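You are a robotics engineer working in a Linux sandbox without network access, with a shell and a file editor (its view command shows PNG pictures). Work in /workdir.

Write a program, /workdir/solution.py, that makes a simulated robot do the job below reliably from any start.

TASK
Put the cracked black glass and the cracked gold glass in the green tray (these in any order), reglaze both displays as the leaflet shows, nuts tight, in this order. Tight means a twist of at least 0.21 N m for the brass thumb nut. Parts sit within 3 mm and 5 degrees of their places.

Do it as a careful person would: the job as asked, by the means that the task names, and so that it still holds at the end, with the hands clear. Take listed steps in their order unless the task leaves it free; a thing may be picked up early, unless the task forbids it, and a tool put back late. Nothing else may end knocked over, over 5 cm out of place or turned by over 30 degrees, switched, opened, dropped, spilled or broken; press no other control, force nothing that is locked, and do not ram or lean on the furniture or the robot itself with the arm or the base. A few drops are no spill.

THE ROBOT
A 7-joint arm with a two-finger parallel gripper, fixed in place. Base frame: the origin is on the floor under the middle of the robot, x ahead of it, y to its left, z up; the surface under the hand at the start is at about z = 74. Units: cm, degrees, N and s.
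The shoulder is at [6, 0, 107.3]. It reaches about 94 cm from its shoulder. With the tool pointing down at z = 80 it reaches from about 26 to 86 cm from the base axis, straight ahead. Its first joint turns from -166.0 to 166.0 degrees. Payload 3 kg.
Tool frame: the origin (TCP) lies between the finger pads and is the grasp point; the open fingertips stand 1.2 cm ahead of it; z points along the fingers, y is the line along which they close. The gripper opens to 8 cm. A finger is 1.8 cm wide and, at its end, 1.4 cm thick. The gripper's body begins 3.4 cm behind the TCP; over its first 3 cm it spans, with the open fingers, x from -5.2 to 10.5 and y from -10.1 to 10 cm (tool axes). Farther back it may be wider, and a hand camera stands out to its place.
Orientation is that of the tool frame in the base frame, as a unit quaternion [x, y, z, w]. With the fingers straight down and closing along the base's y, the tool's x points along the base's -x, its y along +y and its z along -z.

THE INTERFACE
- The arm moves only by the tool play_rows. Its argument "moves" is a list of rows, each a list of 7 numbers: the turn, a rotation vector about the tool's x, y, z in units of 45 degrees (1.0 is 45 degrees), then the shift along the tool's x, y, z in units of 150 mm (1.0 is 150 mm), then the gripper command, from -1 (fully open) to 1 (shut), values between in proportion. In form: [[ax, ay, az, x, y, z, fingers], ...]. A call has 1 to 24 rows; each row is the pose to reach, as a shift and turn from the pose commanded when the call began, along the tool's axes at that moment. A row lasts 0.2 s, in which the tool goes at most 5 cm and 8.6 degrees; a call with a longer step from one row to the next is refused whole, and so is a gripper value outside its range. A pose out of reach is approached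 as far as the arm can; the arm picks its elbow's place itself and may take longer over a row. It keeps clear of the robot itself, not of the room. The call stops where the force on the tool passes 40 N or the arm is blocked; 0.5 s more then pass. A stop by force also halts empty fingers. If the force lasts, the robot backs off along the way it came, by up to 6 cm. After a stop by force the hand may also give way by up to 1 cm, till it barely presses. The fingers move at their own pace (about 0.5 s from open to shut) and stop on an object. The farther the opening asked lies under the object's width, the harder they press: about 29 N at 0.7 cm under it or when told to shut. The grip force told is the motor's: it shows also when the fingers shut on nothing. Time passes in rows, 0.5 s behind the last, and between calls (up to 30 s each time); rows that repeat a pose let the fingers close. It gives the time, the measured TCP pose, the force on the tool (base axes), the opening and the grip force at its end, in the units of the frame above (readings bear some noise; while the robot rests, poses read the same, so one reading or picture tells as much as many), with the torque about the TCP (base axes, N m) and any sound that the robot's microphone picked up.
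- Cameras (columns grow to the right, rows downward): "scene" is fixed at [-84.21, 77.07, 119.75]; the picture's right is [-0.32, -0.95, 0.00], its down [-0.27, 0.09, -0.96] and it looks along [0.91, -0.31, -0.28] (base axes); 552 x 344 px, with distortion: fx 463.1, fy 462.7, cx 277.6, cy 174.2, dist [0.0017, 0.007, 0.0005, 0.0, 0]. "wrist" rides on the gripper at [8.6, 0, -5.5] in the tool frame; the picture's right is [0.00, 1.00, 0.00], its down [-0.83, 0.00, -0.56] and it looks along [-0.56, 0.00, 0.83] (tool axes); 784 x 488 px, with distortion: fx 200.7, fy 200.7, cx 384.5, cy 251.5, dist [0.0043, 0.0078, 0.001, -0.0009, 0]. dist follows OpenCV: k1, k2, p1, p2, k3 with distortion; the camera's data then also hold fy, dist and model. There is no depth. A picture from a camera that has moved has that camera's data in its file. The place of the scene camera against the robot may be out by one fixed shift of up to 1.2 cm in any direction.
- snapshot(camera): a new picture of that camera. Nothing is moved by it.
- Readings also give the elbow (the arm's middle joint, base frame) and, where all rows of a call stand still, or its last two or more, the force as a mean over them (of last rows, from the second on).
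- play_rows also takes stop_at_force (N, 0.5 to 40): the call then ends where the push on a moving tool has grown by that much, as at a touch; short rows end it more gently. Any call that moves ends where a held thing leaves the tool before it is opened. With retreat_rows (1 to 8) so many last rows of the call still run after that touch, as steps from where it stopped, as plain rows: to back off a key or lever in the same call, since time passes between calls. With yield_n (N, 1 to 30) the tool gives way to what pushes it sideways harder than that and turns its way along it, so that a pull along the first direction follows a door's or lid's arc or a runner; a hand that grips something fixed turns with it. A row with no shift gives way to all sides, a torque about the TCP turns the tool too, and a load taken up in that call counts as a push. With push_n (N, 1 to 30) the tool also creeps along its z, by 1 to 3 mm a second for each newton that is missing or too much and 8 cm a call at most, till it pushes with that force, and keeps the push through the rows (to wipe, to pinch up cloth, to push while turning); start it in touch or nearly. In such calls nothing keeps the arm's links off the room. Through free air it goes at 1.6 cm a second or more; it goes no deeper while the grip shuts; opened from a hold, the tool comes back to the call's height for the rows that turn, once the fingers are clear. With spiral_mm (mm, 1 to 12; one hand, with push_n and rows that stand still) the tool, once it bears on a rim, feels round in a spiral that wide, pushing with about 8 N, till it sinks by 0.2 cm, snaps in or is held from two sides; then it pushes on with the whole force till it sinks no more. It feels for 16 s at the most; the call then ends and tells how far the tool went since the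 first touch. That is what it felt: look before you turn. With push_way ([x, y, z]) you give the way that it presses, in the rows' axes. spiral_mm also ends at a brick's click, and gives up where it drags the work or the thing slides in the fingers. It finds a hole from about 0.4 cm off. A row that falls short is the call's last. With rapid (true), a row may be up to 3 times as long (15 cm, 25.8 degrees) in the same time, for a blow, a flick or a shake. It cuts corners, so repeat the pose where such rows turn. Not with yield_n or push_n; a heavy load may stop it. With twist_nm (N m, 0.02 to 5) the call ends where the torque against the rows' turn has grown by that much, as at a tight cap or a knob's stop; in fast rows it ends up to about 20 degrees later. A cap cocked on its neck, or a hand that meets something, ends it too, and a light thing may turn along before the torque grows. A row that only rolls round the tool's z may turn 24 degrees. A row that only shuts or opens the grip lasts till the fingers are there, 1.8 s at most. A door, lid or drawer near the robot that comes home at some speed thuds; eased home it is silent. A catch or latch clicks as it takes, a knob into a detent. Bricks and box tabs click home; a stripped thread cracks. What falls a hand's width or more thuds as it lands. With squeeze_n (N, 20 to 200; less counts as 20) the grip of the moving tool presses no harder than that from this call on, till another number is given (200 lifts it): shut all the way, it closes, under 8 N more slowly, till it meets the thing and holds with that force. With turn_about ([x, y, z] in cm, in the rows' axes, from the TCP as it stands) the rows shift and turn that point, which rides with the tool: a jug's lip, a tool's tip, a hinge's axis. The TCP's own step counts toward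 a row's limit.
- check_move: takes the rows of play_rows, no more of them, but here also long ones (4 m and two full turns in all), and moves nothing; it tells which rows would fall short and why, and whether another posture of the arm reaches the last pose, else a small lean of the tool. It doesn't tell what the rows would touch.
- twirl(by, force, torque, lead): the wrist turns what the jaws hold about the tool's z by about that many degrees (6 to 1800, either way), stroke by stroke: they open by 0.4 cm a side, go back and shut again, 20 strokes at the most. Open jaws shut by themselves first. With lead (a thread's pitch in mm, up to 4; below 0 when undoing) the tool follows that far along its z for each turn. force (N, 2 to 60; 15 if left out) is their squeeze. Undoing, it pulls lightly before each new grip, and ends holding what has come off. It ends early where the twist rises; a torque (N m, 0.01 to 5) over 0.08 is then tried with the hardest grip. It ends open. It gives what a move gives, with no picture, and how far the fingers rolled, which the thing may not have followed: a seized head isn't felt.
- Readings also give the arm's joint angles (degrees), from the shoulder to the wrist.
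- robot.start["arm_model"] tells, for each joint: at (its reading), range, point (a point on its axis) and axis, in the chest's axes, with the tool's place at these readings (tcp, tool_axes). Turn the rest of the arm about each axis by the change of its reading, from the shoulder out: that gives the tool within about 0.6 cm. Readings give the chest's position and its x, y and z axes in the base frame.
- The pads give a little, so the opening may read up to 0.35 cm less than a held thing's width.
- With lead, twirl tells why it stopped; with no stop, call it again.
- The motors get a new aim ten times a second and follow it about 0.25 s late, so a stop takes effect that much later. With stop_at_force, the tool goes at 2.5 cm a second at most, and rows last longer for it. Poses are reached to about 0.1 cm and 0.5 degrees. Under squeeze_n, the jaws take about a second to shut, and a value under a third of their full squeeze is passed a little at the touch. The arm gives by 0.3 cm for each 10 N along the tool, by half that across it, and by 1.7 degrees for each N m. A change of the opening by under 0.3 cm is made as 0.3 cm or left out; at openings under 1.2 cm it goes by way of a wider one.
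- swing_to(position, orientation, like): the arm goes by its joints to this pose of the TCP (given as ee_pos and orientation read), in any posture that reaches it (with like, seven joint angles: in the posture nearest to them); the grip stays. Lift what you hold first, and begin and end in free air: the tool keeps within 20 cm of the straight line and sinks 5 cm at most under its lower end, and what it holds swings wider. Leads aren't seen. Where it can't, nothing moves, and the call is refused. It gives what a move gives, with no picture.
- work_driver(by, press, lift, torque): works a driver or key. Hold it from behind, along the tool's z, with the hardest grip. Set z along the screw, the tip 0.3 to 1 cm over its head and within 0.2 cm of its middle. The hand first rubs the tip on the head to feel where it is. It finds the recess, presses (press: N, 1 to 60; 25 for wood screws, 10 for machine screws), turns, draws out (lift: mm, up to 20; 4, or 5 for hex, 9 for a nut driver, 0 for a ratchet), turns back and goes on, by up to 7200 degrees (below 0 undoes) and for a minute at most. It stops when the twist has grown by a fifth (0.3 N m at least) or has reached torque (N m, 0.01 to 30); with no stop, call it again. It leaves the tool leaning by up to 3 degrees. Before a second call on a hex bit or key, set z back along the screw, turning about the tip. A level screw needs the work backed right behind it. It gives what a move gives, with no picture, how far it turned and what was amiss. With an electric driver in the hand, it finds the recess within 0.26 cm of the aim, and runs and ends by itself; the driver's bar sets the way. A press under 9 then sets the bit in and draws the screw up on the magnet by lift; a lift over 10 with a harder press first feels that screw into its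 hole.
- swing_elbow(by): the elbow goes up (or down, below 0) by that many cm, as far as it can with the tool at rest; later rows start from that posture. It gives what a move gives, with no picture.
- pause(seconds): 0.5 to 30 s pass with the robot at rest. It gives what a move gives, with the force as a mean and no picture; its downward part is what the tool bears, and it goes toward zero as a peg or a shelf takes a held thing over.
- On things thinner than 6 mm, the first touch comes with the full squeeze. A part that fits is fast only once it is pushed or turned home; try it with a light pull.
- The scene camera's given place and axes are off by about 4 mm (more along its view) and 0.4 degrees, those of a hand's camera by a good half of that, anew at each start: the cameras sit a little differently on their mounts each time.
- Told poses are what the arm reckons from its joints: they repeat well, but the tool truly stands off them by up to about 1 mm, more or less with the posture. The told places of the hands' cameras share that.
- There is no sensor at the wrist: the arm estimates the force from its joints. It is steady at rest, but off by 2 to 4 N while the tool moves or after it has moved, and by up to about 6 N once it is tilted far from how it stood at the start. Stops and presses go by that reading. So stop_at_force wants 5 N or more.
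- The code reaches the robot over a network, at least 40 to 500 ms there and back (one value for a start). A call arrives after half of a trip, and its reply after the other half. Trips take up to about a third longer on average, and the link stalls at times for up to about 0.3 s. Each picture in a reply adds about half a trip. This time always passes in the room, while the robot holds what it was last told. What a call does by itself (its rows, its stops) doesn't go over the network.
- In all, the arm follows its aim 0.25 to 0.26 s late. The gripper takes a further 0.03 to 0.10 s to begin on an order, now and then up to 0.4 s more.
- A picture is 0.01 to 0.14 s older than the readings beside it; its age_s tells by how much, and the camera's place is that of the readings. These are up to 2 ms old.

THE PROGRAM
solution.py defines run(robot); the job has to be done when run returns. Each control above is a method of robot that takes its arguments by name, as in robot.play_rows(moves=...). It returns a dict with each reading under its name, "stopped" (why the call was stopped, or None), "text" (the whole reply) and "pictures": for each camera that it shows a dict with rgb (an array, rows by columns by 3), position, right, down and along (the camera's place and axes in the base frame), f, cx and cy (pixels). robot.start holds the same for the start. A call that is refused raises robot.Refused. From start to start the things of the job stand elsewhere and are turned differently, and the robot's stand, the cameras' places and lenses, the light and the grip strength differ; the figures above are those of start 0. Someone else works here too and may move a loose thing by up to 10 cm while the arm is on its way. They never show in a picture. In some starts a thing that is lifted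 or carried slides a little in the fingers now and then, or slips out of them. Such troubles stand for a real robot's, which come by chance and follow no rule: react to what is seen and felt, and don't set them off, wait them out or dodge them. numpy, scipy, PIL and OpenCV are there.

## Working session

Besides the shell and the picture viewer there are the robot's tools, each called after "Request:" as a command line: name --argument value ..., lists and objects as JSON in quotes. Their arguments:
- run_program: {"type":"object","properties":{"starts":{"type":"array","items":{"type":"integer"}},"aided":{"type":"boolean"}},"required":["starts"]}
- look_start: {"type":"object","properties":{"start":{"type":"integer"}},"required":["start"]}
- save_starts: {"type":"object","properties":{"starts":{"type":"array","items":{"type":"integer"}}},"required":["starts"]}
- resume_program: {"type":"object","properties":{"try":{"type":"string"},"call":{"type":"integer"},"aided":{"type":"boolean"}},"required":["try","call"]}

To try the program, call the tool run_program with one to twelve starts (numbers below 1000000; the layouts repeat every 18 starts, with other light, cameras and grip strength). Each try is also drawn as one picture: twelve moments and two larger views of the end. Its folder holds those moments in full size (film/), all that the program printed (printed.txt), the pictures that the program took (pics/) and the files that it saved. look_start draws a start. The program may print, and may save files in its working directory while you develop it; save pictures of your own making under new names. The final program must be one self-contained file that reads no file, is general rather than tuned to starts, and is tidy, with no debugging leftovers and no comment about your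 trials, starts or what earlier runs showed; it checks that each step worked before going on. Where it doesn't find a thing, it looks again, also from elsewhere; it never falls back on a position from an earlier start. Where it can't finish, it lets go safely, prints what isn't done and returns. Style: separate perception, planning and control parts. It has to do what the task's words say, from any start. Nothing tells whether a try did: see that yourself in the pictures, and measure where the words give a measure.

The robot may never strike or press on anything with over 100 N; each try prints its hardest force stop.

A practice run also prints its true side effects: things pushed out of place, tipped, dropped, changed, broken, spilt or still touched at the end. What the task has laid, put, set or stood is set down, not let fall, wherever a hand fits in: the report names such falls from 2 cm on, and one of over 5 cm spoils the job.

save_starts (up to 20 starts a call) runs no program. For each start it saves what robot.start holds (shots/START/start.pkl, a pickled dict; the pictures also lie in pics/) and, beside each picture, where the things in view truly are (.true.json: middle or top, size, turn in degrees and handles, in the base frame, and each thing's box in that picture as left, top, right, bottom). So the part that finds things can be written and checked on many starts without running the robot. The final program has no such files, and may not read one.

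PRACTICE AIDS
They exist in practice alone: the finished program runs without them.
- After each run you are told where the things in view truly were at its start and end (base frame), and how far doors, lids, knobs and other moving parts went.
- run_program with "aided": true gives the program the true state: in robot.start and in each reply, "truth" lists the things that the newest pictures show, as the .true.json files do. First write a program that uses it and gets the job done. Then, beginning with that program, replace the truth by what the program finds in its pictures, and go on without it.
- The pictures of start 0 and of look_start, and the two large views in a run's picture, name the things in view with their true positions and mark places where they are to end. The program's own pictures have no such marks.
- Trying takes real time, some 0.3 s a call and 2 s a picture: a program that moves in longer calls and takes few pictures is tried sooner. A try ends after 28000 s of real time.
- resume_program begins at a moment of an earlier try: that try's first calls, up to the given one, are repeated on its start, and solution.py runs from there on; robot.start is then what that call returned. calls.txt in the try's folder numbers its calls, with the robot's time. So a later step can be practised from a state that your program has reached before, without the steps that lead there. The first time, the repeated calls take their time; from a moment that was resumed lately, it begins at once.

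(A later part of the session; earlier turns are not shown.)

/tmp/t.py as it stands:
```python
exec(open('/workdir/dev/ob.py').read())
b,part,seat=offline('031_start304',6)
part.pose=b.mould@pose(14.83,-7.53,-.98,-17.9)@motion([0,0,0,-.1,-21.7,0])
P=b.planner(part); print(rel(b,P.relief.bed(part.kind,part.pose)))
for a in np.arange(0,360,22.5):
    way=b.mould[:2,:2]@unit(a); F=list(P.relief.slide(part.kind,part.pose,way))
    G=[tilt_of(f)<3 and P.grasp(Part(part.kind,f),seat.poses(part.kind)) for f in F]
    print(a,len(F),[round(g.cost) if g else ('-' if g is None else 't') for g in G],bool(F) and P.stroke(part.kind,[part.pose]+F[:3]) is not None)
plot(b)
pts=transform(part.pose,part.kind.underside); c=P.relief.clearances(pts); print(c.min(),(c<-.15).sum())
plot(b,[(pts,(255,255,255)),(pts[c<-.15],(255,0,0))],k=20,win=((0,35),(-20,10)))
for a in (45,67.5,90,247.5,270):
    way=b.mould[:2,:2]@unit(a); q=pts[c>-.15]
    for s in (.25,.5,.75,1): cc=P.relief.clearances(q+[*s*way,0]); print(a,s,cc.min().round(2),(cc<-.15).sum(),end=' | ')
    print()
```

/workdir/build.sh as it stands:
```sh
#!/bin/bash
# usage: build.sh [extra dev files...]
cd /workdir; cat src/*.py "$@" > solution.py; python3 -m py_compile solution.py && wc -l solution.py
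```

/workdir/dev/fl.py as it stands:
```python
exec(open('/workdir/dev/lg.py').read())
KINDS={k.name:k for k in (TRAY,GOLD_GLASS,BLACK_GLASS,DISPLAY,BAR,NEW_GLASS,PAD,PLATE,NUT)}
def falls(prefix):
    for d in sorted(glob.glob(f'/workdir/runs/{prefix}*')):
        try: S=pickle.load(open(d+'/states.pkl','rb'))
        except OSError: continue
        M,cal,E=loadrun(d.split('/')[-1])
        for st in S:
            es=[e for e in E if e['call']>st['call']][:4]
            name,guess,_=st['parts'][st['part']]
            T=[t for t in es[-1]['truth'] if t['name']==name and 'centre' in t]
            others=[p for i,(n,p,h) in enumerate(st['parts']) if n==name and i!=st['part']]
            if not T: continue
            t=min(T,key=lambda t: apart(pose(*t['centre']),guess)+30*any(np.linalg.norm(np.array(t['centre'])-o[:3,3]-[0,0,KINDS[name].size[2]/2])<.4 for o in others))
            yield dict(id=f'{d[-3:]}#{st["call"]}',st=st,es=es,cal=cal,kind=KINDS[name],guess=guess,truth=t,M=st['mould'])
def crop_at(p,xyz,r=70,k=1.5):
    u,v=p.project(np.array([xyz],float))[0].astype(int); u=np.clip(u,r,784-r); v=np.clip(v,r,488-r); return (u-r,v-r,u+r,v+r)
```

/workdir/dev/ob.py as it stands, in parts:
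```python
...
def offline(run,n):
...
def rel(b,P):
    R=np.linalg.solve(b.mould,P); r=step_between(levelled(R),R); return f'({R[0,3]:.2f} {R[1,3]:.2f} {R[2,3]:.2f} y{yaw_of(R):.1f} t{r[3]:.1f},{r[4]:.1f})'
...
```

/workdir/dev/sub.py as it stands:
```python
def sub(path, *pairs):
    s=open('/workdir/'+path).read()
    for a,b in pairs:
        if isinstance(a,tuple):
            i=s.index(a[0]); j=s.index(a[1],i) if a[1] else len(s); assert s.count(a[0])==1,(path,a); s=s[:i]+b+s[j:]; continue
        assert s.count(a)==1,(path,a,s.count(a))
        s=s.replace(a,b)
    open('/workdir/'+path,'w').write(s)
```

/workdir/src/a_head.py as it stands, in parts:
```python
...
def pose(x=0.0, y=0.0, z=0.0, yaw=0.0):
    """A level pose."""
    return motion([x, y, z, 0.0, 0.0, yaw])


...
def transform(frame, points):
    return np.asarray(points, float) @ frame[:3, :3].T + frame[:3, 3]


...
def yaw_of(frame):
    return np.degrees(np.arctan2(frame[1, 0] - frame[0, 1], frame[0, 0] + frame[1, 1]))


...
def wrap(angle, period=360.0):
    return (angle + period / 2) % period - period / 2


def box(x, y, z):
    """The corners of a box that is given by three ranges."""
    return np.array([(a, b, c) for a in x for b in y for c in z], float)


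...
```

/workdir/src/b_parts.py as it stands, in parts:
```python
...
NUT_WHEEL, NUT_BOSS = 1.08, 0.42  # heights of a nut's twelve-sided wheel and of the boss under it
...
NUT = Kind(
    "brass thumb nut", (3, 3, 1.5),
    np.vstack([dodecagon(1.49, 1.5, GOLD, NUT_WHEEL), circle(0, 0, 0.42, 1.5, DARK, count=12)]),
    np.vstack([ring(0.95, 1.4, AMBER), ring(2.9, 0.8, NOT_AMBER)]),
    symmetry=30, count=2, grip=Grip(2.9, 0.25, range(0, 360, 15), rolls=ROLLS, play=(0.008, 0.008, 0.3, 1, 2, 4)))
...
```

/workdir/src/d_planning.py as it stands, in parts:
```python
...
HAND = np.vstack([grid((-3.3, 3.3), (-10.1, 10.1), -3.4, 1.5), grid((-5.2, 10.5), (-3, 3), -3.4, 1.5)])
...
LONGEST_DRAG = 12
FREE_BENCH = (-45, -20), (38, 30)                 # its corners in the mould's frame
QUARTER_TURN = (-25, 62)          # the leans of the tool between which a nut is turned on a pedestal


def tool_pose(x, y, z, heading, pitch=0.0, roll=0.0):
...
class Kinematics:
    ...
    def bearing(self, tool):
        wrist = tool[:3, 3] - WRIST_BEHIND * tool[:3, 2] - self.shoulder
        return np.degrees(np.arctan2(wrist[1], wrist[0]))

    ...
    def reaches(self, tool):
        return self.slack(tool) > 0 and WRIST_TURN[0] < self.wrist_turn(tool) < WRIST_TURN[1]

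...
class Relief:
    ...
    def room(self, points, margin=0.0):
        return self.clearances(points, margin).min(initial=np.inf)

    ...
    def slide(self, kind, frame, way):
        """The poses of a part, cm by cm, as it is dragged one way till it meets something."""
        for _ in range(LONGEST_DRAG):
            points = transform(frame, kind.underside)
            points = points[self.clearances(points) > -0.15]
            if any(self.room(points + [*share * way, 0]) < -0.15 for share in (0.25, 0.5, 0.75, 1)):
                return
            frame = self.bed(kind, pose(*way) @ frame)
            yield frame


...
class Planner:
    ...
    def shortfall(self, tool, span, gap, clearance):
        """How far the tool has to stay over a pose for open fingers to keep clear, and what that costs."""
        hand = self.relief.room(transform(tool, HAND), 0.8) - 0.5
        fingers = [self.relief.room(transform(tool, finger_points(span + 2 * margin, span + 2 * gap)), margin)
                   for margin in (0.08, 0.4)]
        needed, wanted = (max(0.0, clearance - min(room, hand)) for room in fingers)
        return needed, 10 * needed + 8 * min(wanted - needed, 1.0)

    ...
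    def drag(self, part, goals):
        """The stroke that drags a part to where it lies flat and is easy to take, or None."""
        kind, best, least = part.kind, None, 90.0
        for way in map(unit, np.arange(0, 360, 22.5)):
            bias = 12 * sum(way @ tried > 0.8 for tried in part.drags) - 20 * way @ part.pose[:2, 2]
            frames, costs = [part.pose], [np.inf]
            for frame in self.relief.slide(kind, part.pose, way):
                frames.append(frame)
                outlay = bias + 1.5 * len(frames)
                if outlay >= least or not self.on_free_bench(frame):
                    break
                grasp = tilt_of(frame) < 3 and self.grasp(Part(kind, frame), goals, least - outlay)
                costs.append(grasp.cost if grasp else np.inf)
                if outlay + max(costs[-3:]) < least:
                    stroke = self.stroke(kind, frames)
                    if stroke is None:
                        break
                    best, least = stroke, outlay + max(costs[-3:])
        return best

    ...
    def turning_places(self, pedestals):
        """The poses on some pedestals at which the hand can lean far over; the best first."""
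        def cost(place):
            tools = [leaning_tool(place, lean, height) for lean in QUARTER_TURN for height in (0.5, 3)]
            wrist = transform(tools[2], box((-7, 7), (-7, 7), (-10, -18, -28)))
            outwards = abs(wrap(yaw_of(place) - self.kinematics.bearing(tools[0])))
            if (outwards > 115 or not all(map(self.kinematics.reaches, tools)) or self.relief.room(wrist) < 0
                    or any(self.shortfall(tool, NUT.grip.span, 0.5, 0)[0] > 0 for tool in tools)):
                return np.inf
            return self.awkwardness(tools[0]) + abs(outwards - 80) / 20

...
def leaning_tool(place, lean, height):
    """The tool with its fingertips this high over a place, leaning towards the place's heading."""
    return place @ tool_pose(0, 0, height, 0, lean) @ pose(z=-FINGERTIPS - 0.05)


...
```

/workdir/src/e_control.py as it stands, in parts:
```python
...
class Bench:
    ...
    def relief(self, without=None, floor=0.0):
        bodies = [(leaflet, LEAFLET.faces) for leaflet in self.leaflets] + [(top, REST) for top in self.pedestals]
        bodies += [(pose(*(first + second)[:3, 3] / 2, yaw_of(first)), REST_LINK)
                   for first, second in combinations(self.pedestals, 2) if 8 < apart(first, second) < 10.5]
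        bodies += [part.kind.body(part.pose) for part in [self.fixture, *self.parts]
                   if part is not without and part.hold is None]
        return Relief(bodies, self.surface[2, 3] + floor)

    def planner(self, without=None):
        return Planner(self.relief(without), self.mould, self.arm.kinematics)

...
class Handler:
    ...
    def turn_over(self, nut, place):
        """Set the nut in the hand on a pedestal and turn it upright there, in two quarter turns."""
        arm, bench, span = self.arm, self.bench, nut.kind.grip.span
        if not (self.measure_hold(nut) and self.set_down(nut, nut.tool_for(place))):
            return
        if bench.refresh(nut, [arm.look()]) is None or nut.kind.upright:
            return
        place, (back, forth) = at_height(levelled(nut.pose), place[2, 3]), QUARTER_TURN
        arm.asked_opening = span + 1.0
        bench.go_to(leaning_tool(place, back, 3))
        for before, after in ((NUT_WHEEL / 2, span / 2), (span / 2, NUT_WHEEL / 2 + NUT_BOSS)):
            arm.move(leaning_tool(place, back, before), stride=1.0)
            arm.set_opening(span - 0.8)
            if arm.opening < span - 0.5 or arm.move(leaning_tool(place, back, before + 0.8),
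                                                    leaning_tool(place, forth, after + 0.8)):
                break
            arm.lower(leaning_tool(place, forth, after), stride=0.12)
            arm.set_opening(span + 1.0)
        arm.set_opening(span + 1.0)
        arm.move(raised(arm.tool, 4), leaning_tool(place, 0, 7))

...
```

View /tmp/a.png

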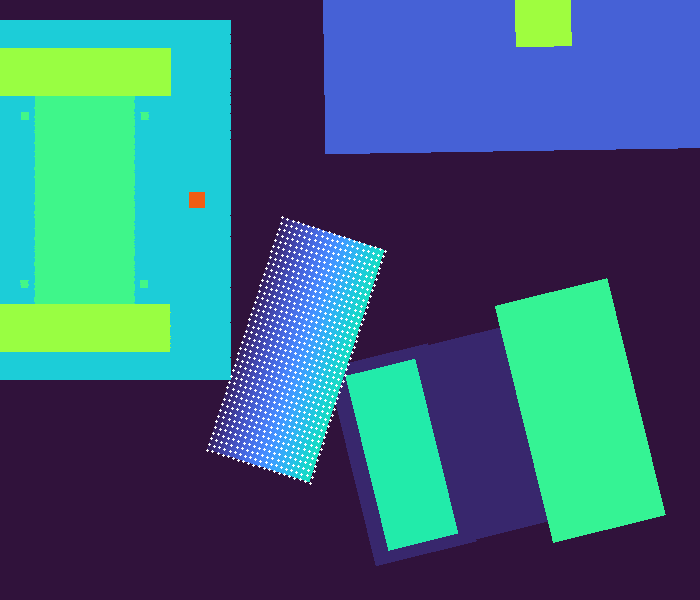

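```bash
cd /workdir; cat > /tmp/ed.py <<'E'
exec(open('/workdir/dev/sub.py').read())
sub('src/d_planning.py',
('''        """The poses of a part, cm by cm, as it is dragged one way till it meets something."""
        for _ in range(LONGEST_DRAG):
            points = transform(frame, kind.underside)
''','''        """The poses of a part, cm by cm, as it is dragged one way till it does more than graze something."""
        core = kind.underside[(abs(kind.underside[:, :2]) < np.array(kind.size[:2]) / 2 - 0.5).all(1)]
        for _ in range(LONGEST_DRAG):
            points = transform(frame, core)
'''))
E
python3 /tmp/ed.py; python3 /tmp/t.py | head -17
```

```text
(14.83 -7.53 -1.88 y-17.9 t-0.0,-2.8)
0.0 0 [] False
22.5 0 [] False
45.0 1 ['t'] True
67.5 4 ['-', '-', '-', 46] True
90.0 1 ['-'] True
112.5 0 [] False
135.0 0 [] False
157.5 0 [] False
180.0 0 [] False
202.5 0 [] False
225.0 1 [28] True
247.5 5 [30, 27, 18, 19, 14] True
270.0 1 [38] True
292.5 0 [] False
315.0 0 [] False
337.5 0 [] False
```

```bash
cd /workdir; cat > /tmp/ed.py <<'E'
exec(open('/workdir/dev/sub.py').read())
sub('src/d_planning.py',
('''map(unit, np.arange(0, 360, 22.5)):''','''map(unit, yaw_of(part.pose) + np.arange(0, 360, 22.5)):'''))
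E
python3 /tmp/ed.py; python3 dev/mk2.py 031_start304 6 1
```

```text
1826 solution.py
['tray', 'glass', 'glass', 'pad', 'pad', 'glass', 'display', 'bar', 'bar', 'nut', 'nut', 'plate', 'glass', 'display'] 6 2
```

Request:
resume_program --try "031_start304" --call 226 --aided true

```text
start 304: the program ran to its end; ended at 452 s after 61 calls; force stops 0; side effects: none; picture: runs/036_start304/film.png
truly, at the start (base frame, cm): cracked black glass middle [9.5, 57.2, 76.8], turned -50.0 degrees; scrap top [25.1, 69.7, 74.4], turned -43.0 degrees; cracked gold glass middle [15.4, 50.1, 76.8], turned -50.0 degrees; bare display middle [8.3, 56.2, 76.6], turned -50.0 degrees; new white glass middle [40.8, 21.0, 76.6], turned -31.0 degrees; orange press pad middle [-0.4, 61.9, 76.7], turned -36.0 degrees; black guide bar middle [49.5, 56.4, 74.7], turned 109.0 degrees; bare display middle [14.2, 49.1, 76.6], turned -50.0 degrees; new white glass middle [48.7, 16.3, 76.6], turned -31.0 degrees; orange press pad middle [9.3, 75.3, 76.7], turned -71.0 degrees; black guide bar middle [28.9, 32.3, 74.7], turned 140.0 degrees; clear press plate middle [61.4, 31.6, 75.7], turned -45.0 degrees; brass thumb nut middle [57.0, 13.2, 74.7], turned -40.0 degrees; brass thumb nut middle [52.6, 9.0, 74.7], turned 116.0 degrees; bonding mould middle [35.6, 44.3, 76.8], turned -45.0 degrees; new glass rest middle [44.7, 18.6, 75.2], turned -31.0 degrees
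truly, at the end (base frame, cm): cracked black glass middle [24.2, 70.8, 74.7], turned -43.0 degrees; scrap top [25.1, 69.7, 74.4], turned -43.0 degrees; cracked gold glass middle [26.3, 68.8, 74.5], turned -43.0 degrees; bare display middle [32.7, 47.2, 76.7], turned -45.0 degrees; new white glass middle [38.6, 41.3, 76.9], turned -45.0 degrees; orange press pad middle [-0.4, 61.9, 76.7], turned -36.0 degrees; black guide bar middle [40.1, 48.8, 76.7], turned -45.0 degrees; bare display middle [38.6, 41.3, 76.7], turned -45.0 degrees; new white glass middle [48.8, 16.1, 76.6], turned -30.0 degrees; orange press pad middle [9.3, 75.3, 76.7], turned -71.0 degrees; black guide bar middle [31.1, 39.7, 76.7], turned 135.0 degrees; clear press plate middle [61.4, 31.6, 75.7], turned -45.0 degrees; brass thumb nut middle [57.0, 13.2, 74.7], turned -40.0 degrees; brass thumb nut middle [52.6, 9.0, 74.7], turned 116.0 degrees; bonding mould middle [35.6, 44.3, 76.8], turned -45.0 degrees; new glass rest middle [44.8, 18.4, 75.2], turned -30.0 degrees
Stopped: enough. Not done: lay the new glasses; lay the press pads; set the press plate over the studs; put the nuts on the studs; tighten the nuts.
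```

```bash
cd /workdir; cut -c1-160 runs/036_start304/trace.txt | head -40
```

```text
start
  LOOK_FOR new white glass #1
   found (14.83 -7.52 -1.01 y-17.8 t-0.0,-21.5) m0.85 up=True TRUTH (14.83 -7.52 -0.93 y-18.0) tilt 21
  locate bonding mould
  #18 locate       (-0.03 -0.01 -0.02 y0.0 t0.1,0.0) m0.70 moved 0.04/0.1 err[-0.01  0.01]
   same
  drag plan True cpu 8
  SHOVE #18 (14.76 -7.50 0.38 y165.0 t-0.0,-0.0) by [-2.39 -7.64]
  LOOK_FOR new white glass #24
   found (12.75 -14.54 -1.89 y-18.4 t0.9,-1.7) m0.86 up=True TRUTH (12.78 -14.52 -1.73 y-18.0) tilt 2
new white glass at (12.75 -14.54 -1.89 y-18.4 t0.9,-1.7) t=411.4 #34
  #37 refresh      (12.75 -14.48 -1.92 y-18.4 t0.7,-1.0) m0.76 moved 0.06/0.7 err[0.01 0.04]
  grasp h90 [ 0.02 -1.99 -0.11] lean 0 open 7.2
  #42 STOP lower<_lower<pick: in row 11: the force on the tool changed by as much as was ask F=[0.2, 1.3, 1.1] w=7.17
  #43 refresh      (12.74 -14.50 -1.92 y-18.4 t0.8,-0.6) m0.82 moved 0.02/0.4 err[-0.02  0.04]
  #48 measure_hold (4.16 -0.07 3.45 y0.1 t0.3,-0.6) m0.97 moved 0.03/0.5 err[-0.08  0.01] hold[-1.9   0.02  1.25]
  #51 measure_hold (4.23 0.04 1.77 y-0.0 t-0.2,-0.4) m0.97 moved 0.01/0.2 err[0.05 0.03] hold[-1.9   0.02  1.25]
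  #56 measure_hold (4.22 0.06 0.81 y-0.0 t0.1,0.2) m0.84 moved 0.01/0.2 err[0.05 0.06] hold[-1.89  0.02  1.24]
  #59 check        (4.20 0.19 0.80 y0.0 t-0.4,0.0) m0.87 moved 0.14/0.5 err[0.13 0.17]
  put_back holding=False
real 124s cpu 14s pictures 20
```

```bash
cd /workdir; grep -n -A30 "^brass" runs/031_start308/trace.txt | cut -c1-130 | head -36; python3 dev/mk2.py 031_start308 11 2
```

```text
109:brass thumb nut at (22.15 -0.48 -2.06 y24.1 t-0.0,0.0) t=545.7 #346
110-  #349 refresh      (22.21 -0.56 -2.02 y24.6 t-0.0,0.0) m1.00 moved 0.10/0.5 err[0.05 0.05]
111-  grasp h60 [ 0.   -0.    0.25] lean 0 open 4.3
112-  #356 refresh      (22.19 -0.57 -2.00 y25.0 t0.0,-0.0) m0.90 moved 0.02/0.4 err[0.03 0.05]
113-  #359 STOP travel<go_to<carry: in row 10: the held thing left the tool; the commanded pose is F=[-1.6, 0.9, 0.1] w=2.09
114-  put_back holding=False
115-  LOOK_FOR brass thumb nut #359
116-   found (21.85 -3.82 -2.53 y2.2 t-0.8,2.0)
117-  locate bonding mould
118-  #367 locate       (0.02 0.00 -0.06 y0.1 t0.1,-0.1) m0.68 moved 0.06/0.2 err[0.06 0.03]
119-   same
120-  #370 refresh      (21.86 -3.85 -2.50 y3.6 t-1.9,1.4) m0.67 moved 0.05/1.9 err[-0.02  0.07]
121-  grasp h15 [-0.02 -0.01  0.73] lean 0 open 4.3
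122-  #377 refresh      (21.81 -3.84 -2.45 y4.8 t-1.6,2.3) m0.59 moved 0.07/1.6 err[-0.05  0.11]
123-  #381 measure_hold (9.78 0.13 6.05 y90.0 t0.5,-3.7) m0.59 moved 0.46/3.8 err[0.05 0.12] hold[-0.12 -0.01  1.47]
124-  #384 measure_hold (9.78 -0.01 4.01 y90.0 t-0.4,0.7) m0.53 moved 0.02/1.1 err[0.06 0.02] hold[-0.1  -0.01  1.48]
125-  #390 measure_hold (9.84 -0.03 3.17 y91.0 t-0.2,1.0) m0.58 moved 0.01/1.3 err[-0.02  0.07] hold[-0.08 -0.01  1.49]
126-  #393 check        (9.84 -0.16 3.15 y91.1 t-0.4,1.6) m0.27 moved 0.13/0.6 err[-0.11 -0.03]
127-  #395 check        (9.84 -0.19 3.19 y91.1 t0.0,1.4) m0.24 moved 0.17/0.5 err[-0.13 -0.05]
128-  put_back holding=False
129-  LOOK_FOR brass thumb nut #395
130-   found (9.83 -0.00 1.67 y5.8 t-1.0,-0.1)
131-  locate bonding mould
132-  #403 locate       (0.01 0.01 -0.04 y0.1 t0.1,-0.0) m0.72 moved 0.04/0.1 err[0.05 0.05]
133-   same
134-  locate bonding mould
135-  #407 locate       (0.01 0.00 -0.06 y0.1 t0.1,-0.0) m0.70 moved 0.06/0.2 err[0.06 0.04]
136-   same
137:brass thumb nut at (30.32 0.91 -2.03 y5.9 t-0.0,0.0) t=637.2 #407
138-  #410 refresh      (30.39 0.87 -2.00 y6.2 t-0.0,-0.0) m1.00 moved 0.09/0.3 err[0.05 0.07]
139-  grasp h-0 [0.   0.   0.25] lean 0 open 4.3
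140-  #417 refresh      (30.38 0.86 -1.98 y6.7 t0.0,-0.0) m0.91 moved 0.02/0.5 err[0.03 0.07]
141-  #423 measure_hold (-9.78 0.05 5.71 y119.1 t-0.3,0.7) m0.81 moved 0.01/1.0 err[-0.04 -0.  ] hold[0.07 0.   1.43]
142-  #426 measure_hold (-9.75 -0.07 3.88 y119.5 t-0.0,1.7) m0.86 moved 0.03/1.8 err[ 0.   -0.01] hold[0.1  0.   1.44]
143-  #432 measure_hold (-9.77 -0.04 3.11 y119.0 t-0.3,0.1) m0.88 moved 0.01/1.1 err[0.01 0.03] hold[0.11 0.   1.45]
144-  #435 check        (-9.85 0.02 2.95 y119.1 t-0.1,0.5) m1.00 moved 0.22/0.4 err[-0.    0.12]
1826 solution.py
['tray', 'glass', 'glass', 'pad', 'pad', 'glass', 'display', 'bar', 'bar', 'nut', 'nut', 'plate', 'glass', 'display'] 6 2
```

Request:
resume_program --try "031_start308" --call 367 --aided true

```text
start 308: the program ran to its end; ended at 1346 s after 196 calls; force stops 0; side effects: none; picture: runs/037_start308/film.png
truly, at the start (base frame, cm): cracked black glass middle [6.7, 49.7, 76.8], turned -34.0 degrees; scrap top [27.3, 62.1, 74.4], turned -156.0 degrees; cracked gold glass middle [14.2, 44.5, 76.8], turned -34.0 degrees; bare display middle [5.8, 48.4, 76.6], turned -34.0 degrees; new white glass middle [39.5, 15.4, 76.6], turned -53.0 degrees; orange press pad middle [0.5, 56.5, 76.7], turned -42.0 degrees; black guide bar middle [47.3, 49.5, 74.7], turned -81.0 degrees; bare display middle [13.3, 43.2, 76.6], turned -34.0 degrees; new white glass middle [45.0, 8.1, 76.6], turned -53.0 degrees; orange press pad middle [13.2, 71.5, 76.7], turned -37.0 degrees; black guide bar middle [20.4, 30.3, 74.7], turned -16.0 degrees; clear press plate middle [66.1, 25.9, 75.7], turned 150.0 degrees; brass thumb nut middle [57.7, 16.3, 74.7], turned -131.0 degrees; brass thumb nut middle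 [50.9, 21.1, 74.7], turned 175.0 degrees; new glass rest middle [42.3, 11.8, 75.2], turned -53.0 degrees; bonding mould middle [35.6, 37.2, 76.8], turned -45.0 degrees
truly, at the end (base frame, cm): cracked black glass middle [25.9, 61.5, 74.7], turned 24.0 degrees; scrap top [27.3, 62.1, 74.4], turned -156.0 degrees; cracked gold glass middle [28.7, 62.7, 74.5], turned 24.0 degrees; new white glass middle [38.7, 34.2, 76.9], turned -45.0 degrees; orange press pad middle [38.7, 34.2, 77.2], turned -45.0 degrees; black guide bar middle [40.2, 41.8, 76.7], turned -45.0 degrees; new white glass middle [32.8, 40.1, 76.9], turned -45.0 degrees; orange press pad middle [32.7, 40.2, 77.2], turned -45.0 degrees; black guide bar middle [31.1, 32.6, 76.7], turned 135.0 degrees; clear press plate middle [35.6, 37.3, 79.2], turned 135.0 degrees; brass thumb nut middle [57.7, 16.3, 74.7], turned -131.0 degrees; brass thumb nut middle [48.4, 19.0, 74.7], turned 100.0 degrees; bonding mould middle [35.6, 37.2, 76.8], turned -45.0 degrees; new glass rest middle [42.3, 11.8, 75.2], turned -53.0 degrees; leaflet middle [61.4, 60.7, 87.3], turned -44.0 degrees; green tray middle [27.3, 62.1, 75.2], turned -156.0 degrees
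Stopped: the brass thumb nut could not be brought into its place. Not done: put the nuts on the studs; tighten the nuts.
```

```bash
cd /workdir; cut -c1-160 runs/037_start308/trace.txt | head -70
```

```text
start
  LOOK_FOR brass thumb nut #1
   found (21.97 -3.81 -2.12 y11.2 t-0.5,-2.6) m0.92 up=False TRUTH (21.92 -3.88 -1.37 y145.0 ) tilt 180
  locate bonding mould
  #26 locate       (0.02 0.00 -0.05 y0.1 t0.1,-0.0) m0.67 moved 0.06/0.1 err[0.06 0.03]
   same
  drag plan False cpu 177
brass thumb nut at (21.97 -3.81 -2.12 y11.2 t-0.5,-2.6) t=632.0 #26
  put_back holding=False
  LOOK_FOR brass thumb nut #26
   found (21.97 -3.83 -2.17 y0.7 t-1.0,-3.0) m0.85 up=False TRUTH (21.92 -3.88 -1.37 y145.0 ) tilt 180
  locate bonding mould
  #40 locate       (0.01 0.02 -0.03 y0.1 t0.1,-0.1) m0.69 moved 0.04/0.2 err[0.07 0.06]
   same
  drag plan False cpu 344
  put_back holding=False
  LOOK_FOR brass thumb nut #40
   found (21.90 -3.82 -2.10 y6.8 t-1.0,0.4) m0.86 up=False TRUTH (21.92 -3.88 -1.37 y145.0 ) tilt 180
  locate bonding mould
  #54 locate       (0.02 -0.00 -0.04 y0.1 t0.1,0.0) m0.69 moved 0.05/0.2 err[0.05 0.03]
   same
  drag plan False cpu 524
  put_back holding=False
  LOOK_FOR brass thumb nut #54
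   found (21.91 -3.85 -2.03 y7.3 t0.0,-0.3) m0.83 up=False TRUTH (21.92 -3.88 -1.37 y145.0 ) tilt 180
  locate bonding mould
  #68 locate       (0.03 0.01 -0.06 y0.0 t0.1,-0.1) m0.67 moved 0.07/0.1 err[0.07 0.03]
   same
  drag plan False cpu 688
  put_back holding=False
  LOOK_FOR brass thumb nut #68
   found (21.93 -3.84 -2.03 y6.4 t-0.5,-0.7) m0.85 up=False TRUTH (21.92 -3.88 -1.37 y145.0 ) tilt 180
  locate bonding mould
  #82 locate       (0.02 0.01 -0.02 y0.0 t0.1,-0.0) m0.71 moved 0.03/0.1 err[0.07 0.04]
   same
  drag plan False cpu 859
  put_back holding=False
  LOOK_FOR brass thumb nut #82
   found (21.90 -3.85 -2.02 y23.7 t-0.0,0.0) m0.83 up=False TRUTH (21.92 -3.88 -1.37 y145.0 ) tilt 180
  locate bonding mould
  #96 locate       (0.02 0.00 -0.05 y0.0 t0.1,-0.0) m0.74 moved 0.05/0.1 err[0.06 0.04]
   same
  drag plan False cpu 1022
  put_back holding=False
  LOOK_FOR brass thumb nut #96
   found (21.99 -3.85 -2.17 y2.0 t-1.9,-4.5) m0.85 up=False TRUTH (21.92 -3.88 -1.37 y145.0 ) tilt 180
  locate bonding mould
  #110 locate       (0.05 -0.00 -0.03 y0.1 t0.1,-0.0) m0.75 moved 0.05/0.1 err[0.08 0.01]
   same
  drag plan False cpu 1194
  put_back holding=False
  LOOK_FOR brass thumb nut #110
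   found (21.92 -3.84 -2.08 y22.4 t0.5,0.2) m0.85 up=False TRUTH (21.92 -3.88 -1.37 y145.0 ) tilt 180
  locate bonding mould
  #124 locate       (0.02 0.02 -0.04 y0.0 t0.1,-0.0) m0.71 moved 0.05/0.1 err[0.07 0.04]
   same
  drag plan False cpu 1353
  put_back holding=False
  LOOK_FOR brass thumb nut #124
   found (21.89 -3.85 -2.02 y6.6 t-0.0,-0.0) m0.85 up=False TRUTH (21.92 -3.88 -1.37 y145.0 ) tilt 180
  locate bonding mould
  #138 locate       (0.00 0.02 -0.03 y0.1 t0.1,0.0) m0.74 moved 0.04/0.2 err[0.06 0.06]
   same
  drag plan False cpu 1520
  put_back holding=False
  LOOK_FOR brass thumb nut #138
   found (21.90 -3.86 -2.04 y7.2 t-0.8,0.8) m0.86 up=False TRUTH (21.92 -3.88 -1.37 y145.0 ) tilt 180
  locate bonding mould
  #152 locate       (0.04 -0.02 -0.04 y0.1 t0.1,-0.0) m0.71 moved 0.06/0.2 err[0.06 0.  ]
   same
```

```bash
cd /workdir; cat > /tmp/t.py <<'E'
exec(open('/workdir/dev/ob.py').read())
b,part,seat=offline('031_start308',11)
P=b.planner(part); K=P.kinematics
print(len(P.turning_places(b.pedestals)))
for top in b.pedestals[:6:2]:
    print(rel(b,top))
    for yaw in range(0,360,45):
        place=top@pose(yaw=yaw); tools=[leaning_tool(place,l,h) for l in QUARTER_TURN for h in (.5,3)]
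        wrist = transform(tools[2], box((-7, 7), (-7, 7), (-10, -18, -28)))
        print('  ',round(wrap(yaw_of(place)-K.bearing(tools[0]))),[K.reaches(t) for t in tools],P.relief.room(wrist).round(1),[round(float(P.shortfall(t,2.9,.5,0)[0]),2) for t in tools],[P.relief.room(transform(t,HAND),.8).round(1) for t in tools[::2]])
E
python3 /tmp/t.py
```

```text
0
(27.23 -13.85 0.50 y-7.6 t0.0,0.0)
   -78 [np.True_, np.True_, np.True_, np.True_] 2.1 [0.22, 0.0, 0.27, 0.0] [np.float64(0.3), np.float64(0.6)]
   -25 [np.True_, np.True_, np.True_, np.True_] 2.1 [0.0, 0.0, 0.27, 0.0] [np.float64(0.9), np.float64(0.6)]
   33 [np.True_, np.True_, np.True_, np.True_] 2.1 [0.0, 0.0, 0.27, 0.0] [np.float64(2.8), np.float64(0.6)]
   84 [np.True_, np.True_, np.True_, np.True_] 1.6 [0.0, 0.0, 2.41, 0.0] [np.float64(2.8), np.float64(-1.9)]
   126 [np.True_, np.True_, np.True_, np.True_] 1.6 [0.0, 0.0, 0.27, 0.0] [np.float64(2.8), np.float64(0.4)]
   164 [np.True_, np.True_, np.False_, np.False_] 2.1 [0.0, 0.0, 2.41, 0.0] [np.float64(2.8), np.float64(-1.9)]
   -159 [np.True_, np.True_, np.False_, np.False_] 2.1 [0.0, 0.0, 0.27, 0.0] [np.float64(2.8), np.float64(0.6)]
   -121 [np.False_, np.False_, np.True_, np.True_] 2.1 [0.0, 0.0, 0.27, 0.0] [np.float64(0.9), np.float64(0.6)]
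(-40.03 8.37 0.50 y7.9 t0.0,0.0)
   -127 [np.False_, np.False_, np.True_, np.True_] 1.3 [0.0, 0.0, 2.41, 0.0] [np.float64(2.8), np.float64(-1.9)]
   -84 [np.True_, np.True_, np.False_, np.False_] 1.3 [0.0, 0.0, 0.73, 0.0] [np.float64(2.8), np.float64(-0.2)]
   -36 [np.True_, np.True_, np.False_, np.False_] 2.1 [0.0, 0.0, 0.73, 0.0] [np.float64(2.8), np.float64(-0.2)]
   16 [np.True_, np.True_, np.False_, np.False_] 2.1 [0.0, 0.0, 0.27, 0.0] [np.float64(1.5), np.float64(0.6)]
   65 [np.True_, np.True_, np.False_, np.False_] 2.1 [0.0, 0.0, 0.27, 0.0] [np.float64(0.9), np.float64(0.6)]
   111 [np.True_, np.True_, np.True_, np.True_] 2.1 [0.22, 0.0, 0.27, 0.0] [np.float64(0.3), np.float64(0.6)]
   152 [np.False_, np.False_, np.True_, np.True_] 2.1 [0.0, 0.0, 0.27, 0.0] [np.float64(2.8), np.float64(0.6)]
   -168 [np.False_, np.False_, np.False_, np.False_] 1.7 [0.0, 0.0, 2.41, 0.0] [np.float64(2.8), np.float64(-1.9)]
(-20.56 -8.26 0.50 y-169.4 t0.0,-0.0)
   78 [np.True_, np.True_, np.True_, np.True_] 2.1 [1.97, 0.0, 0.27, 0.0] [np.float64(-1.5), np.float64(0.4)]
   122 [np.True_, np.True_, np.True_, np.True_] 1.9 [1.97, 0.0, 2.41, 0.0] [np.float64(-1.5), np.float64(-1.9)]
   161 [np.True_, np.True_, np.False_, np.False_] 2.1 [0.22, 0.0, 0.73, 0.0] [np.float64(0.3), np.float64(-0.2)]
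   -162 [np.True_, np.True_, np.False_, np.False_] 2.1 [0.0, 0.0, 2.48, 0.0] [np.float64(2.8), np.float64(-2.0)]
   -123 [np.False_, np.False_, np.True_, np.True_] -2.1 [0.22, 0.0, 0.27, 0.0] [np.float64(0.3), np.float64(0.6)]
   -79 [np.True_, np.True_, np.True_, np.True_] -2.1 [0.22, 0.0, 0.27, 0.0] [np.float64(0.3), np.float64(0.3)]
   -28 [np.True_, np.True_, np.True_, np.True_] 2.1 [0.0, 0.0, 2.48, 0.0] [np.float64(2.8), np.float64(-2.0)]
   27 [np.True_, np.True_, np.True_, np.True_] -0.4 [0.0, 0.0, 0.73, 0.0] [np.float64(1.6), np.float64(-0.2)]
```

```bash
cd /workdir; cat > /tmp/ed.py <<'E'
exec(open('/workdir/dev/sub.py').read())
sub('src/d_planning.py',
('''        kind, best, least = part.kind, None, 90.0
''','''        kind, best, least = replace(part.kind, grip=replace(part.kind.grip, rolls=(0,))), None, 90.0
'''),
('''            tools = [leaning_tool(place, lean, height) for lean in QUARTER_TURN for height in (0.5, 3)]
''','''            tools = [leaning_tool(place, lean, height)
                     for lean, low in zip(QUARTER_TURN, WHEEL_HEIGHTS[::2]) for height in (low, 3)]
'''),
('''QUARTER_TURN = (-25, 62)          # the leans of the tool between which a nut is turned on a pedestal
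''','''QUARTER_TURN = (-25, 62)          # the leans of the tool between which a nut is turned on a pedestal
WHEEL_HEIGHTS = NUT_WHEEL / 2, NUT.grip.span / 2, NUT_WHEEL / 2 + NUT_BOSS     # upside down, on edge, upright
'''))
sub('src/e_control.py',
('''((NUT_WHEEL / 2, span / 2), (span / 2, NUT_WHEEL / 2 + NUT_BOSS)):''','''zip(WHEEL_HEIGHTS, WHEEL_HEIGHTS[1:]):'''))
E
python3 /tmp/ed.py; python3 /tmp/t.py | head -1;  python3 dev/mk2.py 031_start308 11 2
```

```text
9
1828 solution.py
['tray', 'glass', 'glass', 'pad', 'pad', 'glass', 'display', 'bar', 'bar', 'nut', 'nut', 'plate', 'glass', 'display'] 6 2
```

Request:
resume_program --try "031_start308" --call 367 --aided true

```text
start 308: the program ran to its end; ended at 1389 s after 294 calls; force stops 0; side effects: none; picture: runs/038_start308/film.png
truly, at the start (base frame, cm): cracked black glass middle [6.7, 49.7, 76.8], turned -34.0 degrees; scrap top [27.3, 62.1, 74.4], turned -156.0 degrees; cracked gold glass middle [14.2, 44.5, 76.8], turned -34.0 degrees; bare display middle [5.8, 48.4, 76.6], turned -34.0 degrees; new white glass middle [39.5, 15.4, 76.6], turned -53.0 degrees; orange press pad middle [0.5, 56.5, 76.7], turned -42.0 degrees; black guide bar middle [47.3, 49.5, 74.7], turned -81.0 degrees; bare display middle [13.3, 43.2, 76.6], turned -34.0 degrees; new white glass middle [45.0, 8.1, 76.6], turned -53.0 degrees; orange press pad middle [13.2, 71.5, 76.7], turned -37.0 degrees; black guide bar middle [20.4, 30.3, 74.7], turned -16.0 degrees; clear press plate middle [66.1, 25.9, 75.7], turned 150.0 degrees; brass thumb nut middle [57.7, 16.3, 74.7], turned -131.0 degrees; brass thumb nut middle [50.9, 21.1, 74.7], turned 175.0 degrees; new glass rest middle [42.3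, 11.8, 75.2], turned -53.0 degrees; bonding mould middle [35.6, 37.2, 76.8], turned -45.0 degrees
truly, at the end (base frame, cm): cracked black glass middle [25.9, 61.5, 74.7], turned 24.0 degrees; scrap top [27.3, 62.1, 74.4], turned -156.0 degrees; cracked gold glass middle [28.7, 62.7, 74.5], turned 24.0 degrees; new white glass middle [38.7, 34.3, 76.9], turned -45.0 degrees; orange press pad middle [38.7, 34.3, 77.2], turned -45.0 degrees; black guide bar middle [40.3, 41.8, 76.7], turned -46.0 degrees; bare display middle [38.7, 34.3, 76.7], turned -46.0 degrees; new white glass middle [32.9, 40.2, 76.9], turned -45.0 degrees; orange press pad middle [32.8, 40.3, 77.2], turned -46.0 degrees; black guide bar middle [31.2, 32.8, 76.7], turned 134.0 degrees; clear press plate middle [35.7, 37.4, 79.2], turned 134.0 degrees; brass thumb nut middle [28.8, 44.3, 79.0], turned -76.0 degrees; brass thumb nut middle [42.5, 30.3, 79.0], turned -22.0 degrees; bonding mould middle [35.7, 37.3, 76.8], turned -46.0 degrees; green tray middle [27.3, 62.1, 75.2], turned -156.0 degrees; display rest middle [9.5, 45.8, 75.2], turned -34.0 degrees
Both displays are reglazed and the nuts are tight.
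```

```bash
cd /workdir; cut -c1-160 runs/038_start308/trace.txt | head -70
```

```text
start
  LOOK_FOR brass thumb nut #1
   found (21.92 -3.82 -2.09 y10.7 t-0.2,0.2) m0.93 up=False TRUTH (21.92 -3.88 -1.37 y145.0 ) tilt 180
  locate bonding mould
  #26 locate       (0.01 0.02 -0.03 y0.1 t0.2,-0.1) m0.72 moved 0.03/0.2 err[0.07 0.05]
   same
  #29 refresh      (21.66 -4.06 -2.01 y10.5 t0.0,-0.0) m0.36 moved 0.35/0.2 err[-0.31  0.06]
  #29 refresh_flip (21.84 -3.83 -2.02 y10.4 t-0.0,0.0) m0.94 moved 0.08/0.4 err[-0.02  0.09]
  grasp h30 [0.   0.   0.25] lean 0 open 4.3
  #35 refresh      (21.55 -4.19 -2.01 y10.3 t-0.0,0.0) m0.34 moved 0.47/0.1 err[-0.48  0.04]
  #35 refresh_flip (21.84 -3.83 -2.00 y10.1 t-0.0,0.0) m0.80 moved 0.00/0.3 err[-0.02  0.09]
  TURN_OVER #37 (-20.56 -8.26 0.50 y115.6 t0.0,0.0)
  #38 measure_hold (21.78 -3.82 -0.99 y9.6 t0.1,-0.7) m0.80 moved 0.03/0.9 err[-0.05  0.05] hold[-0.02 -0.    1.39]
  #44 refresh      (-20.31 -8.39 0.50 y115.7 t0.0,-0.0) m0.27 moved 0.26/0.1 err[ 0.05 -0.23]
  #44 refresh_flip (-20.52 -8.24 0.48 y115.8 t-0.0,0.0) m0.94 moved 0.03/0.2 err[0.01 0.03]
  LOOK_FOR brass thumb nut #58
   found (-20.41 -8.15 0.37 y4.2 t1.7,-4.1) m0.86 up=True TRUTH (-20.51 -8.27 1.13 y160.0 ) tilt 0
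brass thumb nut at (-20.41 -8.15 0.37 y4.2 t1.7,-4.1) t=723.2 #68
  #71 refresh      (-20.49 -8.22 0.49 y3.0 t0.0,-0.0) m0.94 moved 0.11/1.2 err[0.04 0.02]
  #71 refresh_flip (-20.81 -8.33 0.52 y3.9 t0.0,-0.0) m0.46 moved 0.43/0.4 err[-0.26  0.17]
  grasp h-165 [0.01 0.   0.39] lean 0 open 4.3
  #76 refresh      (-20.48 -8.23 0.51 y1.6 t-0.0,-0.0) m0.90 moved 0.02/1.4 err[0.05 0.01]
  #76 refresh_flip (-20.84 -8.36 0.52 y3.1 t-0.0,0.0) m0.35 moved 0.37/0.1 err[-0.3   0.17]
  #81 measure_hold (9.79 0.09 5.71 y-89.9 t0.2,-0.7) m0.91 moved 0.02/0.5 err[ 0.03 -0.01] hold[ 0.02 -0.    1.54]
  #84 measure_hold (9.83 -0.03 3.95 y-89.9 t0.0,0.1) m0.88 moved 0.00/0.2 err[-0.02 -0.02] hold[ 0.02 -0.    1.54]
  #86 measure_hold (9.82 -0.00 3.18 y-89.7 t0.4,-0.6) m0.88 moved 0.02/0.8 err[-0.01 -0.  ] hold[ 0.04 -0.01  1.55]
  #89 check        (9.78 -0.01 2.92 y-90.9 t-0.0,-0.9) m1.00 moved 0.24/1.3 err[-0.04  0.03]
  locate bonding mould
  #93 locate       (0.02 0.02 -0.04 y0.0 t0.1,0.0) m0.73 moved 0.05/0.1 err[0.07 0.05]
   same
brass thumb nut at (30.32 0.91 -2.00 y5.9 t0.0,0.0) t=763.2 #93
  #96 refresh      (30.39 0.85 -2.00 y5.8 t0.0,0.0) m0.97 moved 0.10/0.2 err[0.03 0.05]
  #96 refresh_flip (30.68 0.95 -1.99 y5.3 t0.0,-0.0) m0.36 moved 0.37/0.6 err[ 0.31 -0.08]
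  grasp h0 [0.   0.   0.25] lean 0 open 4.3
  #102 refresh      (30.39 0.86 -2.00 y5.4 t0.0,0.0) m0.87 moved 0.02/0.4 err[0.04 0.07]
  #102 refresh_flip (30.76 0.94 -1.98 y5.3 t-0.0,-0.0) m0.30 moved 0.38/0.4 err[ 0.36 -0.14]
  #108 measure_hold (-9.84 0.03 5.61 y120.3 t-0.2,0.2) m0.81 moved 0.01/0.4 err[0.01 0.02] hold[0.01 0.   1.44]
  #111 measure_hold (-9.83 -0.05 3.86 y120.3 t-0.3,1.7) m0.84 moved 0.03/1.5 err[-0.04  0.06] hold[0.03 0.   1.45]
  #116 measure_hold (-9.82 0.02 3.11 y120.1 t-0.2,0.8) m0.95 moved 0.02/1.1 err[0.01 0.1 ] hold[ 0.05 -0.    1.45]
  #119 check        (-9.83 0.01 2.93 y120.5 t-0.3,0.7) m1.00 moved 0.22/0.4 err[-0.    0.11]
  locate bonding mould
  #124 locate       (-0.00 0.02 -0.07 y0.0 t0.1,-0.0) m0.63 moved 0.07/0.2 err[0.06 0.06]
   same
  #131 gap 0.73 (9.79 -0.01 2.98 y-4.8 t0.0,-0.0)
  #132 twirl 900 rolled 900.0 strokes 6 z80.34 q7 97.7 t878.8 
  #139 gap 0.46 (9.79 -0.02 2.71 y-1.0 t0.1,-0.1)
  #140 twirl 900 rolled 900.0 strokes 6 z79.98 q7 97.6 t946.0 
  #149 gap 0.14 (9.79 -0.02 2.39 y11.4 t0.1,-0.1)
  #150 twirl 255 rolled 255.0 strokes 3 z79.96 q7 3.8 t981.8 
  #155 gap 0.05 (9.79 -0.02 2.30 y16.6 t0.1,-0.1)
  locate bonding mould
  #160 locate       (-0.01 -0.02 -0.04 y-0.1 t0.1,-0.0) m0.70 moved 0.04/0.2 err[0.03 0.04]
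   same
  #167 gap 0.80 (-9.81 -0.02 3.05 y13.8 t0.0,-0.1)
  #168 twirl 900 rolled 900.0 strokes 6 z80.36 q7 100.4 t1063.9 
  #177 gap 0.51 (-9.81 -0.02 2.76 y-2.9 t0.1,-0.1)
  #178 twirl 900 rolled 900.0 strokes 6 z80.15 q7 99.4 t1134.7 
  #186 gap 0.22 (-9.81 -0.02 2.47 y15.9 t0.1,-0.1)
  #187 twirl 482 rolled 415.0 strokes 6 z80.1 q7 -0.7 t1196.4 the twist at the wrist rose to the torque asked for
  #195 gap 0.05 (-9.80 -0.01 2.30 y13.1 t0.0,-0.0)
  #196 twirl 150 rolled 2.0 strokes 2 z80.02 q7 -50.6 t1221.5 the twist at the wrist rose to the torque asked for
  #203 gap 0.08 (-9.80 -0.02 2.33 y-1.7 t0.1,-0.0)
  RESISTS True 38.3 -6/11 8/10 14/6 44/6 42/7 36/11 39/13 30/13 16/8 -4/6 35/6 35/10 44/13 27/13 17/10 3/150
  locate bonding mould
  #224 locate       (-0.03 0.11 -0.07 y-0.6 t0.0,0.0) m0.61 moved 0.13/0.6 err[0.   0.04]
   shifted [-0.03  0.11 -0.55]
  #231 gap 0.04 (9.79 -0.02 2.29 y-1.9 t0.0,-0.0)
  #232 twirl 150 rolled 150.0 strokes 2 z79.95 q7 67.5 t1281.9 
  #240 gap -0.01 (9.79 -0.01 2.24 y11.0 t0.0,-0.0)
  RESISTS True 38.9 8/6 15/6 32/6 21/6 18/6 28/6 50/6 43/7 49/11 40/13 28/11 9/7 22/6 47/7 21/10 7/150
```

```bash
cd /workdir; grep -n "left the tool" runs/029_start124/trace.txt runs/031_start309/trace.txt | cut -c1-120; tail -12 runs/031_start301/trace.txt | cut -c1-140; python3 dev/mk2.py 031_start309 2 1
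```

```text
runs/029_start124/trace.txt:48:  #142 STOP travel<go_to<carry: in row 4: the held thing left the tool; the commanded pos
runs/031_start309/trace.txt:33:  #104 STOP travel<go_to<carry: in row 11: the held thing left the tool; the commanded po
  #227 refresh      (2.87 13.56 -2.01 y168.5 t0.0,-0.0) m0.85 moved 0.03/0.1 err[-0.03  0.01]
  grasp h180 [-0.    0.    0.99] lean 13 open 3.9
  #233 STOP lower<_lower<pick: in row 9: the force on the tool changed by as much as was aske F=[0.0, 0.6, 3.5] w=3.92
  #234 refresh      (2.87 13.56 -2.02 y168.5 t0.0,-0.0) m0.43 moved 0.02/0.0 err[-2.53 -7.09]
  put_back holding=False
  LOOK_FOR black guide bar #235
   found (-4.23 16.13 -2.06 y168.9 t-0.0,0.0)
  locate bonding mould
  #243 locate       (-0.01 -0.00 -0.05 y-0.1 t0.1,0.1) m0.90 moved 0.05/0.1 err[ 0.01 -0.02]
   same
  put_back holding=False
real 427s cpu 23s pictures 75
1828 solution.py
['tray', 'glass', 'glass', 'pad', 'pad', 'glass', 'display', 'bar', 'bar', 'nut', 'nut', 'plate', 'glass', 'display'] 6 2
```

Request:
resume_program --try "031_start309" --call 104 --aided true

```text
start 309: the program ran to its end; ended at 301 s after 43 calls; force stops 0; side effects: none; picture: runs/039_start309/film.png
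truly, at the start (base frame, cm): cracked black glass middle [38.9, 36.4, 76.8], turned -86.0 degrees; scrap top [66.1, 29.1, 74.4], turned -93.0 degrees; cracked gold glass middle [39.6, 27.2, 76.8], turned -86.0 degrees; bare display middle [37.3, 36.2, 76.6], turned -86.0 degrees; new white glass middle [44.0, -15.2, 76.6], turned -85.0 degrees; orange press pad middle [40.3, 46.1, 76.7], turned -108.0 degrees; black guide bar middle [67.6, 5.7, 74.7], turned -108.0 degrees; bare display middle [38.0, 27.1, 76.6], turned -86.0 degrees; new white glass middle [44.7, -24.4, 76.6], turned -85.0 degrees; orange press pad middle [68.0, 47.1, 76.7], turned -101.0 degrees; black guide bar middle [36.2, 6.2, 74.7], turned 108.0 degrees; clear press plate middle [63.8, -22.3, 75.7], turned 112.0 degrees; brass thumb nut middle [33.0, -27.8, 74.7], turned 129.0 degrees; brass thumb nut middle [32.5, -17.7, 74.7], turned 82.0 degrees; bonding mould middle [51.5, 6.1, 76.8], turned -90.0 degrees; display rest middle [37.6, 31.7, 75.2], turned -86.0 degrees
truly, at the end (base frame, cm): cracked black glass middle [66.2, 27.6, 74.7], turned -92.0 degrees; scrap top [66.1, 29.1, 74.4], turned -93.0 degrees; cracked gold glass middle [66.3, 30.7, 74.5], turned -93.0 degrees; bare display middle [37.3, 36.2, 76.6], turned -86.0 degrees; new white glass middle [44.0, -15.2, 76.6], turned -85.0 degrees; orange press pad middle [40.3, 46.1, 76.7], turned -108.0 degrees; black guide bar middle [67.6, 5.7, 74.7], turned -108.0 degrees; bare display middle [51.5, 1.9, 76.7], turned -90.0 degrees; new white glass middle [44.7, -24.4, 76.6], turned -85.0 degrees; orange press pad middle [68.0, 47.1, 76.7], turned -101.0 degrees; black guide bar middle [36.2, 6.2, 74.7], turned 108.0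 degrees; clear press plate middle [63.8, -22.3, 75.7], turned 112.0 degrees; brass thumb nut middle [33.0, -27.8, 74.7], turned 129.0 degrees; brass thumb nut middle [32.5, -17.7, 74.7], turned 82.0 degrees; bonding mould middle [51.5, 6.1, 76.8], turned -90.0 degrees; new glass rest middle [44.4, -19.8, 75.2], turned -85.0 degrees
Stopped: enough. Not done: lay the displays on their beds; set the guide bars on their dowels; lay the new glasses; lay the press pads; set the press plate over the studs; put the nuts on the studs; tighten the nuts.
```

```bash
cd /workdir; cut -c1-160 runs/039_start309/trace.txt | head -50
```

```text
start
  LOOK_FOR bare display #1
   found (-8.52 -9.56 0.10 y-4.0 t22.0,1.2) m0.79 up=True TRUTH (-8.60 -9.59 0.16 y-4.0) tilt 22
  locate bonding mould
  #15 locate       (0.01 0.01 -0.03 y-0.0 t-0.0,0.1) m0.78 moved 0.03/0.1 err[-0.   -0.01]
   same
bare display at (-8.52 -9.56 0.10 y-4.0 t22.0,1.2) t=248.9 #15
  #18 refresh      (-8.53 -9.58 0.14 y-4.0 t22.4,-0.0) m0.98 moved 0.04/1.3 err[ 0.01 -0.06]
  grasp h90 [-0.    2.03 -0.68] lean 0 open 6.8
  #24 refresh      (-8.52 -9.58 0.15 y-4.0 t22.2,-0.3) m0.98 moved 0.03/0.4 err[ 0.01 -0.08]
  #29 measure_hold (4.23 -0.01 2.77 y-0.3 t0.2,0.1) m0.83 moved 0.06/0.3 err[-0.03 -0.03] hold[ 2.02 -0.03  0.59]
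  #32 measure_hold (4.23 -0.01 1.12 y0.2 t0.2,0.1) m0.99 moved 0.01/0.1 err[-0.03 -0.03] hold[ 2.02 -0.03  0.58]
  #37 measure_hold (4.20 -0.00 0.66 y0.2 t0.2,0.1) m1.00 moved 0.00/0.0 err[-0.02  0.  ] hold[ 2.02 -0.03  0.58]
  #40 check        (4.21 0.01 0.60 y0.2 t-0.1,-0.0) m0.84 moved 0.02/0.3 err[-0.01 -0.01]
  put_back holding=False
real 87s cpu 5s pictures 15
```

```bash
cd /workdir; python3 dev/mk2.py 031_start301 5 1
```

```text
1828 solution.py
['tray', 'glass', 'glass', 'pad', 'pad', 'glass', 'display', 'bar', 'bar', 'nut', 'nut', 'plate', 'glass', 'display'] 6 2
```

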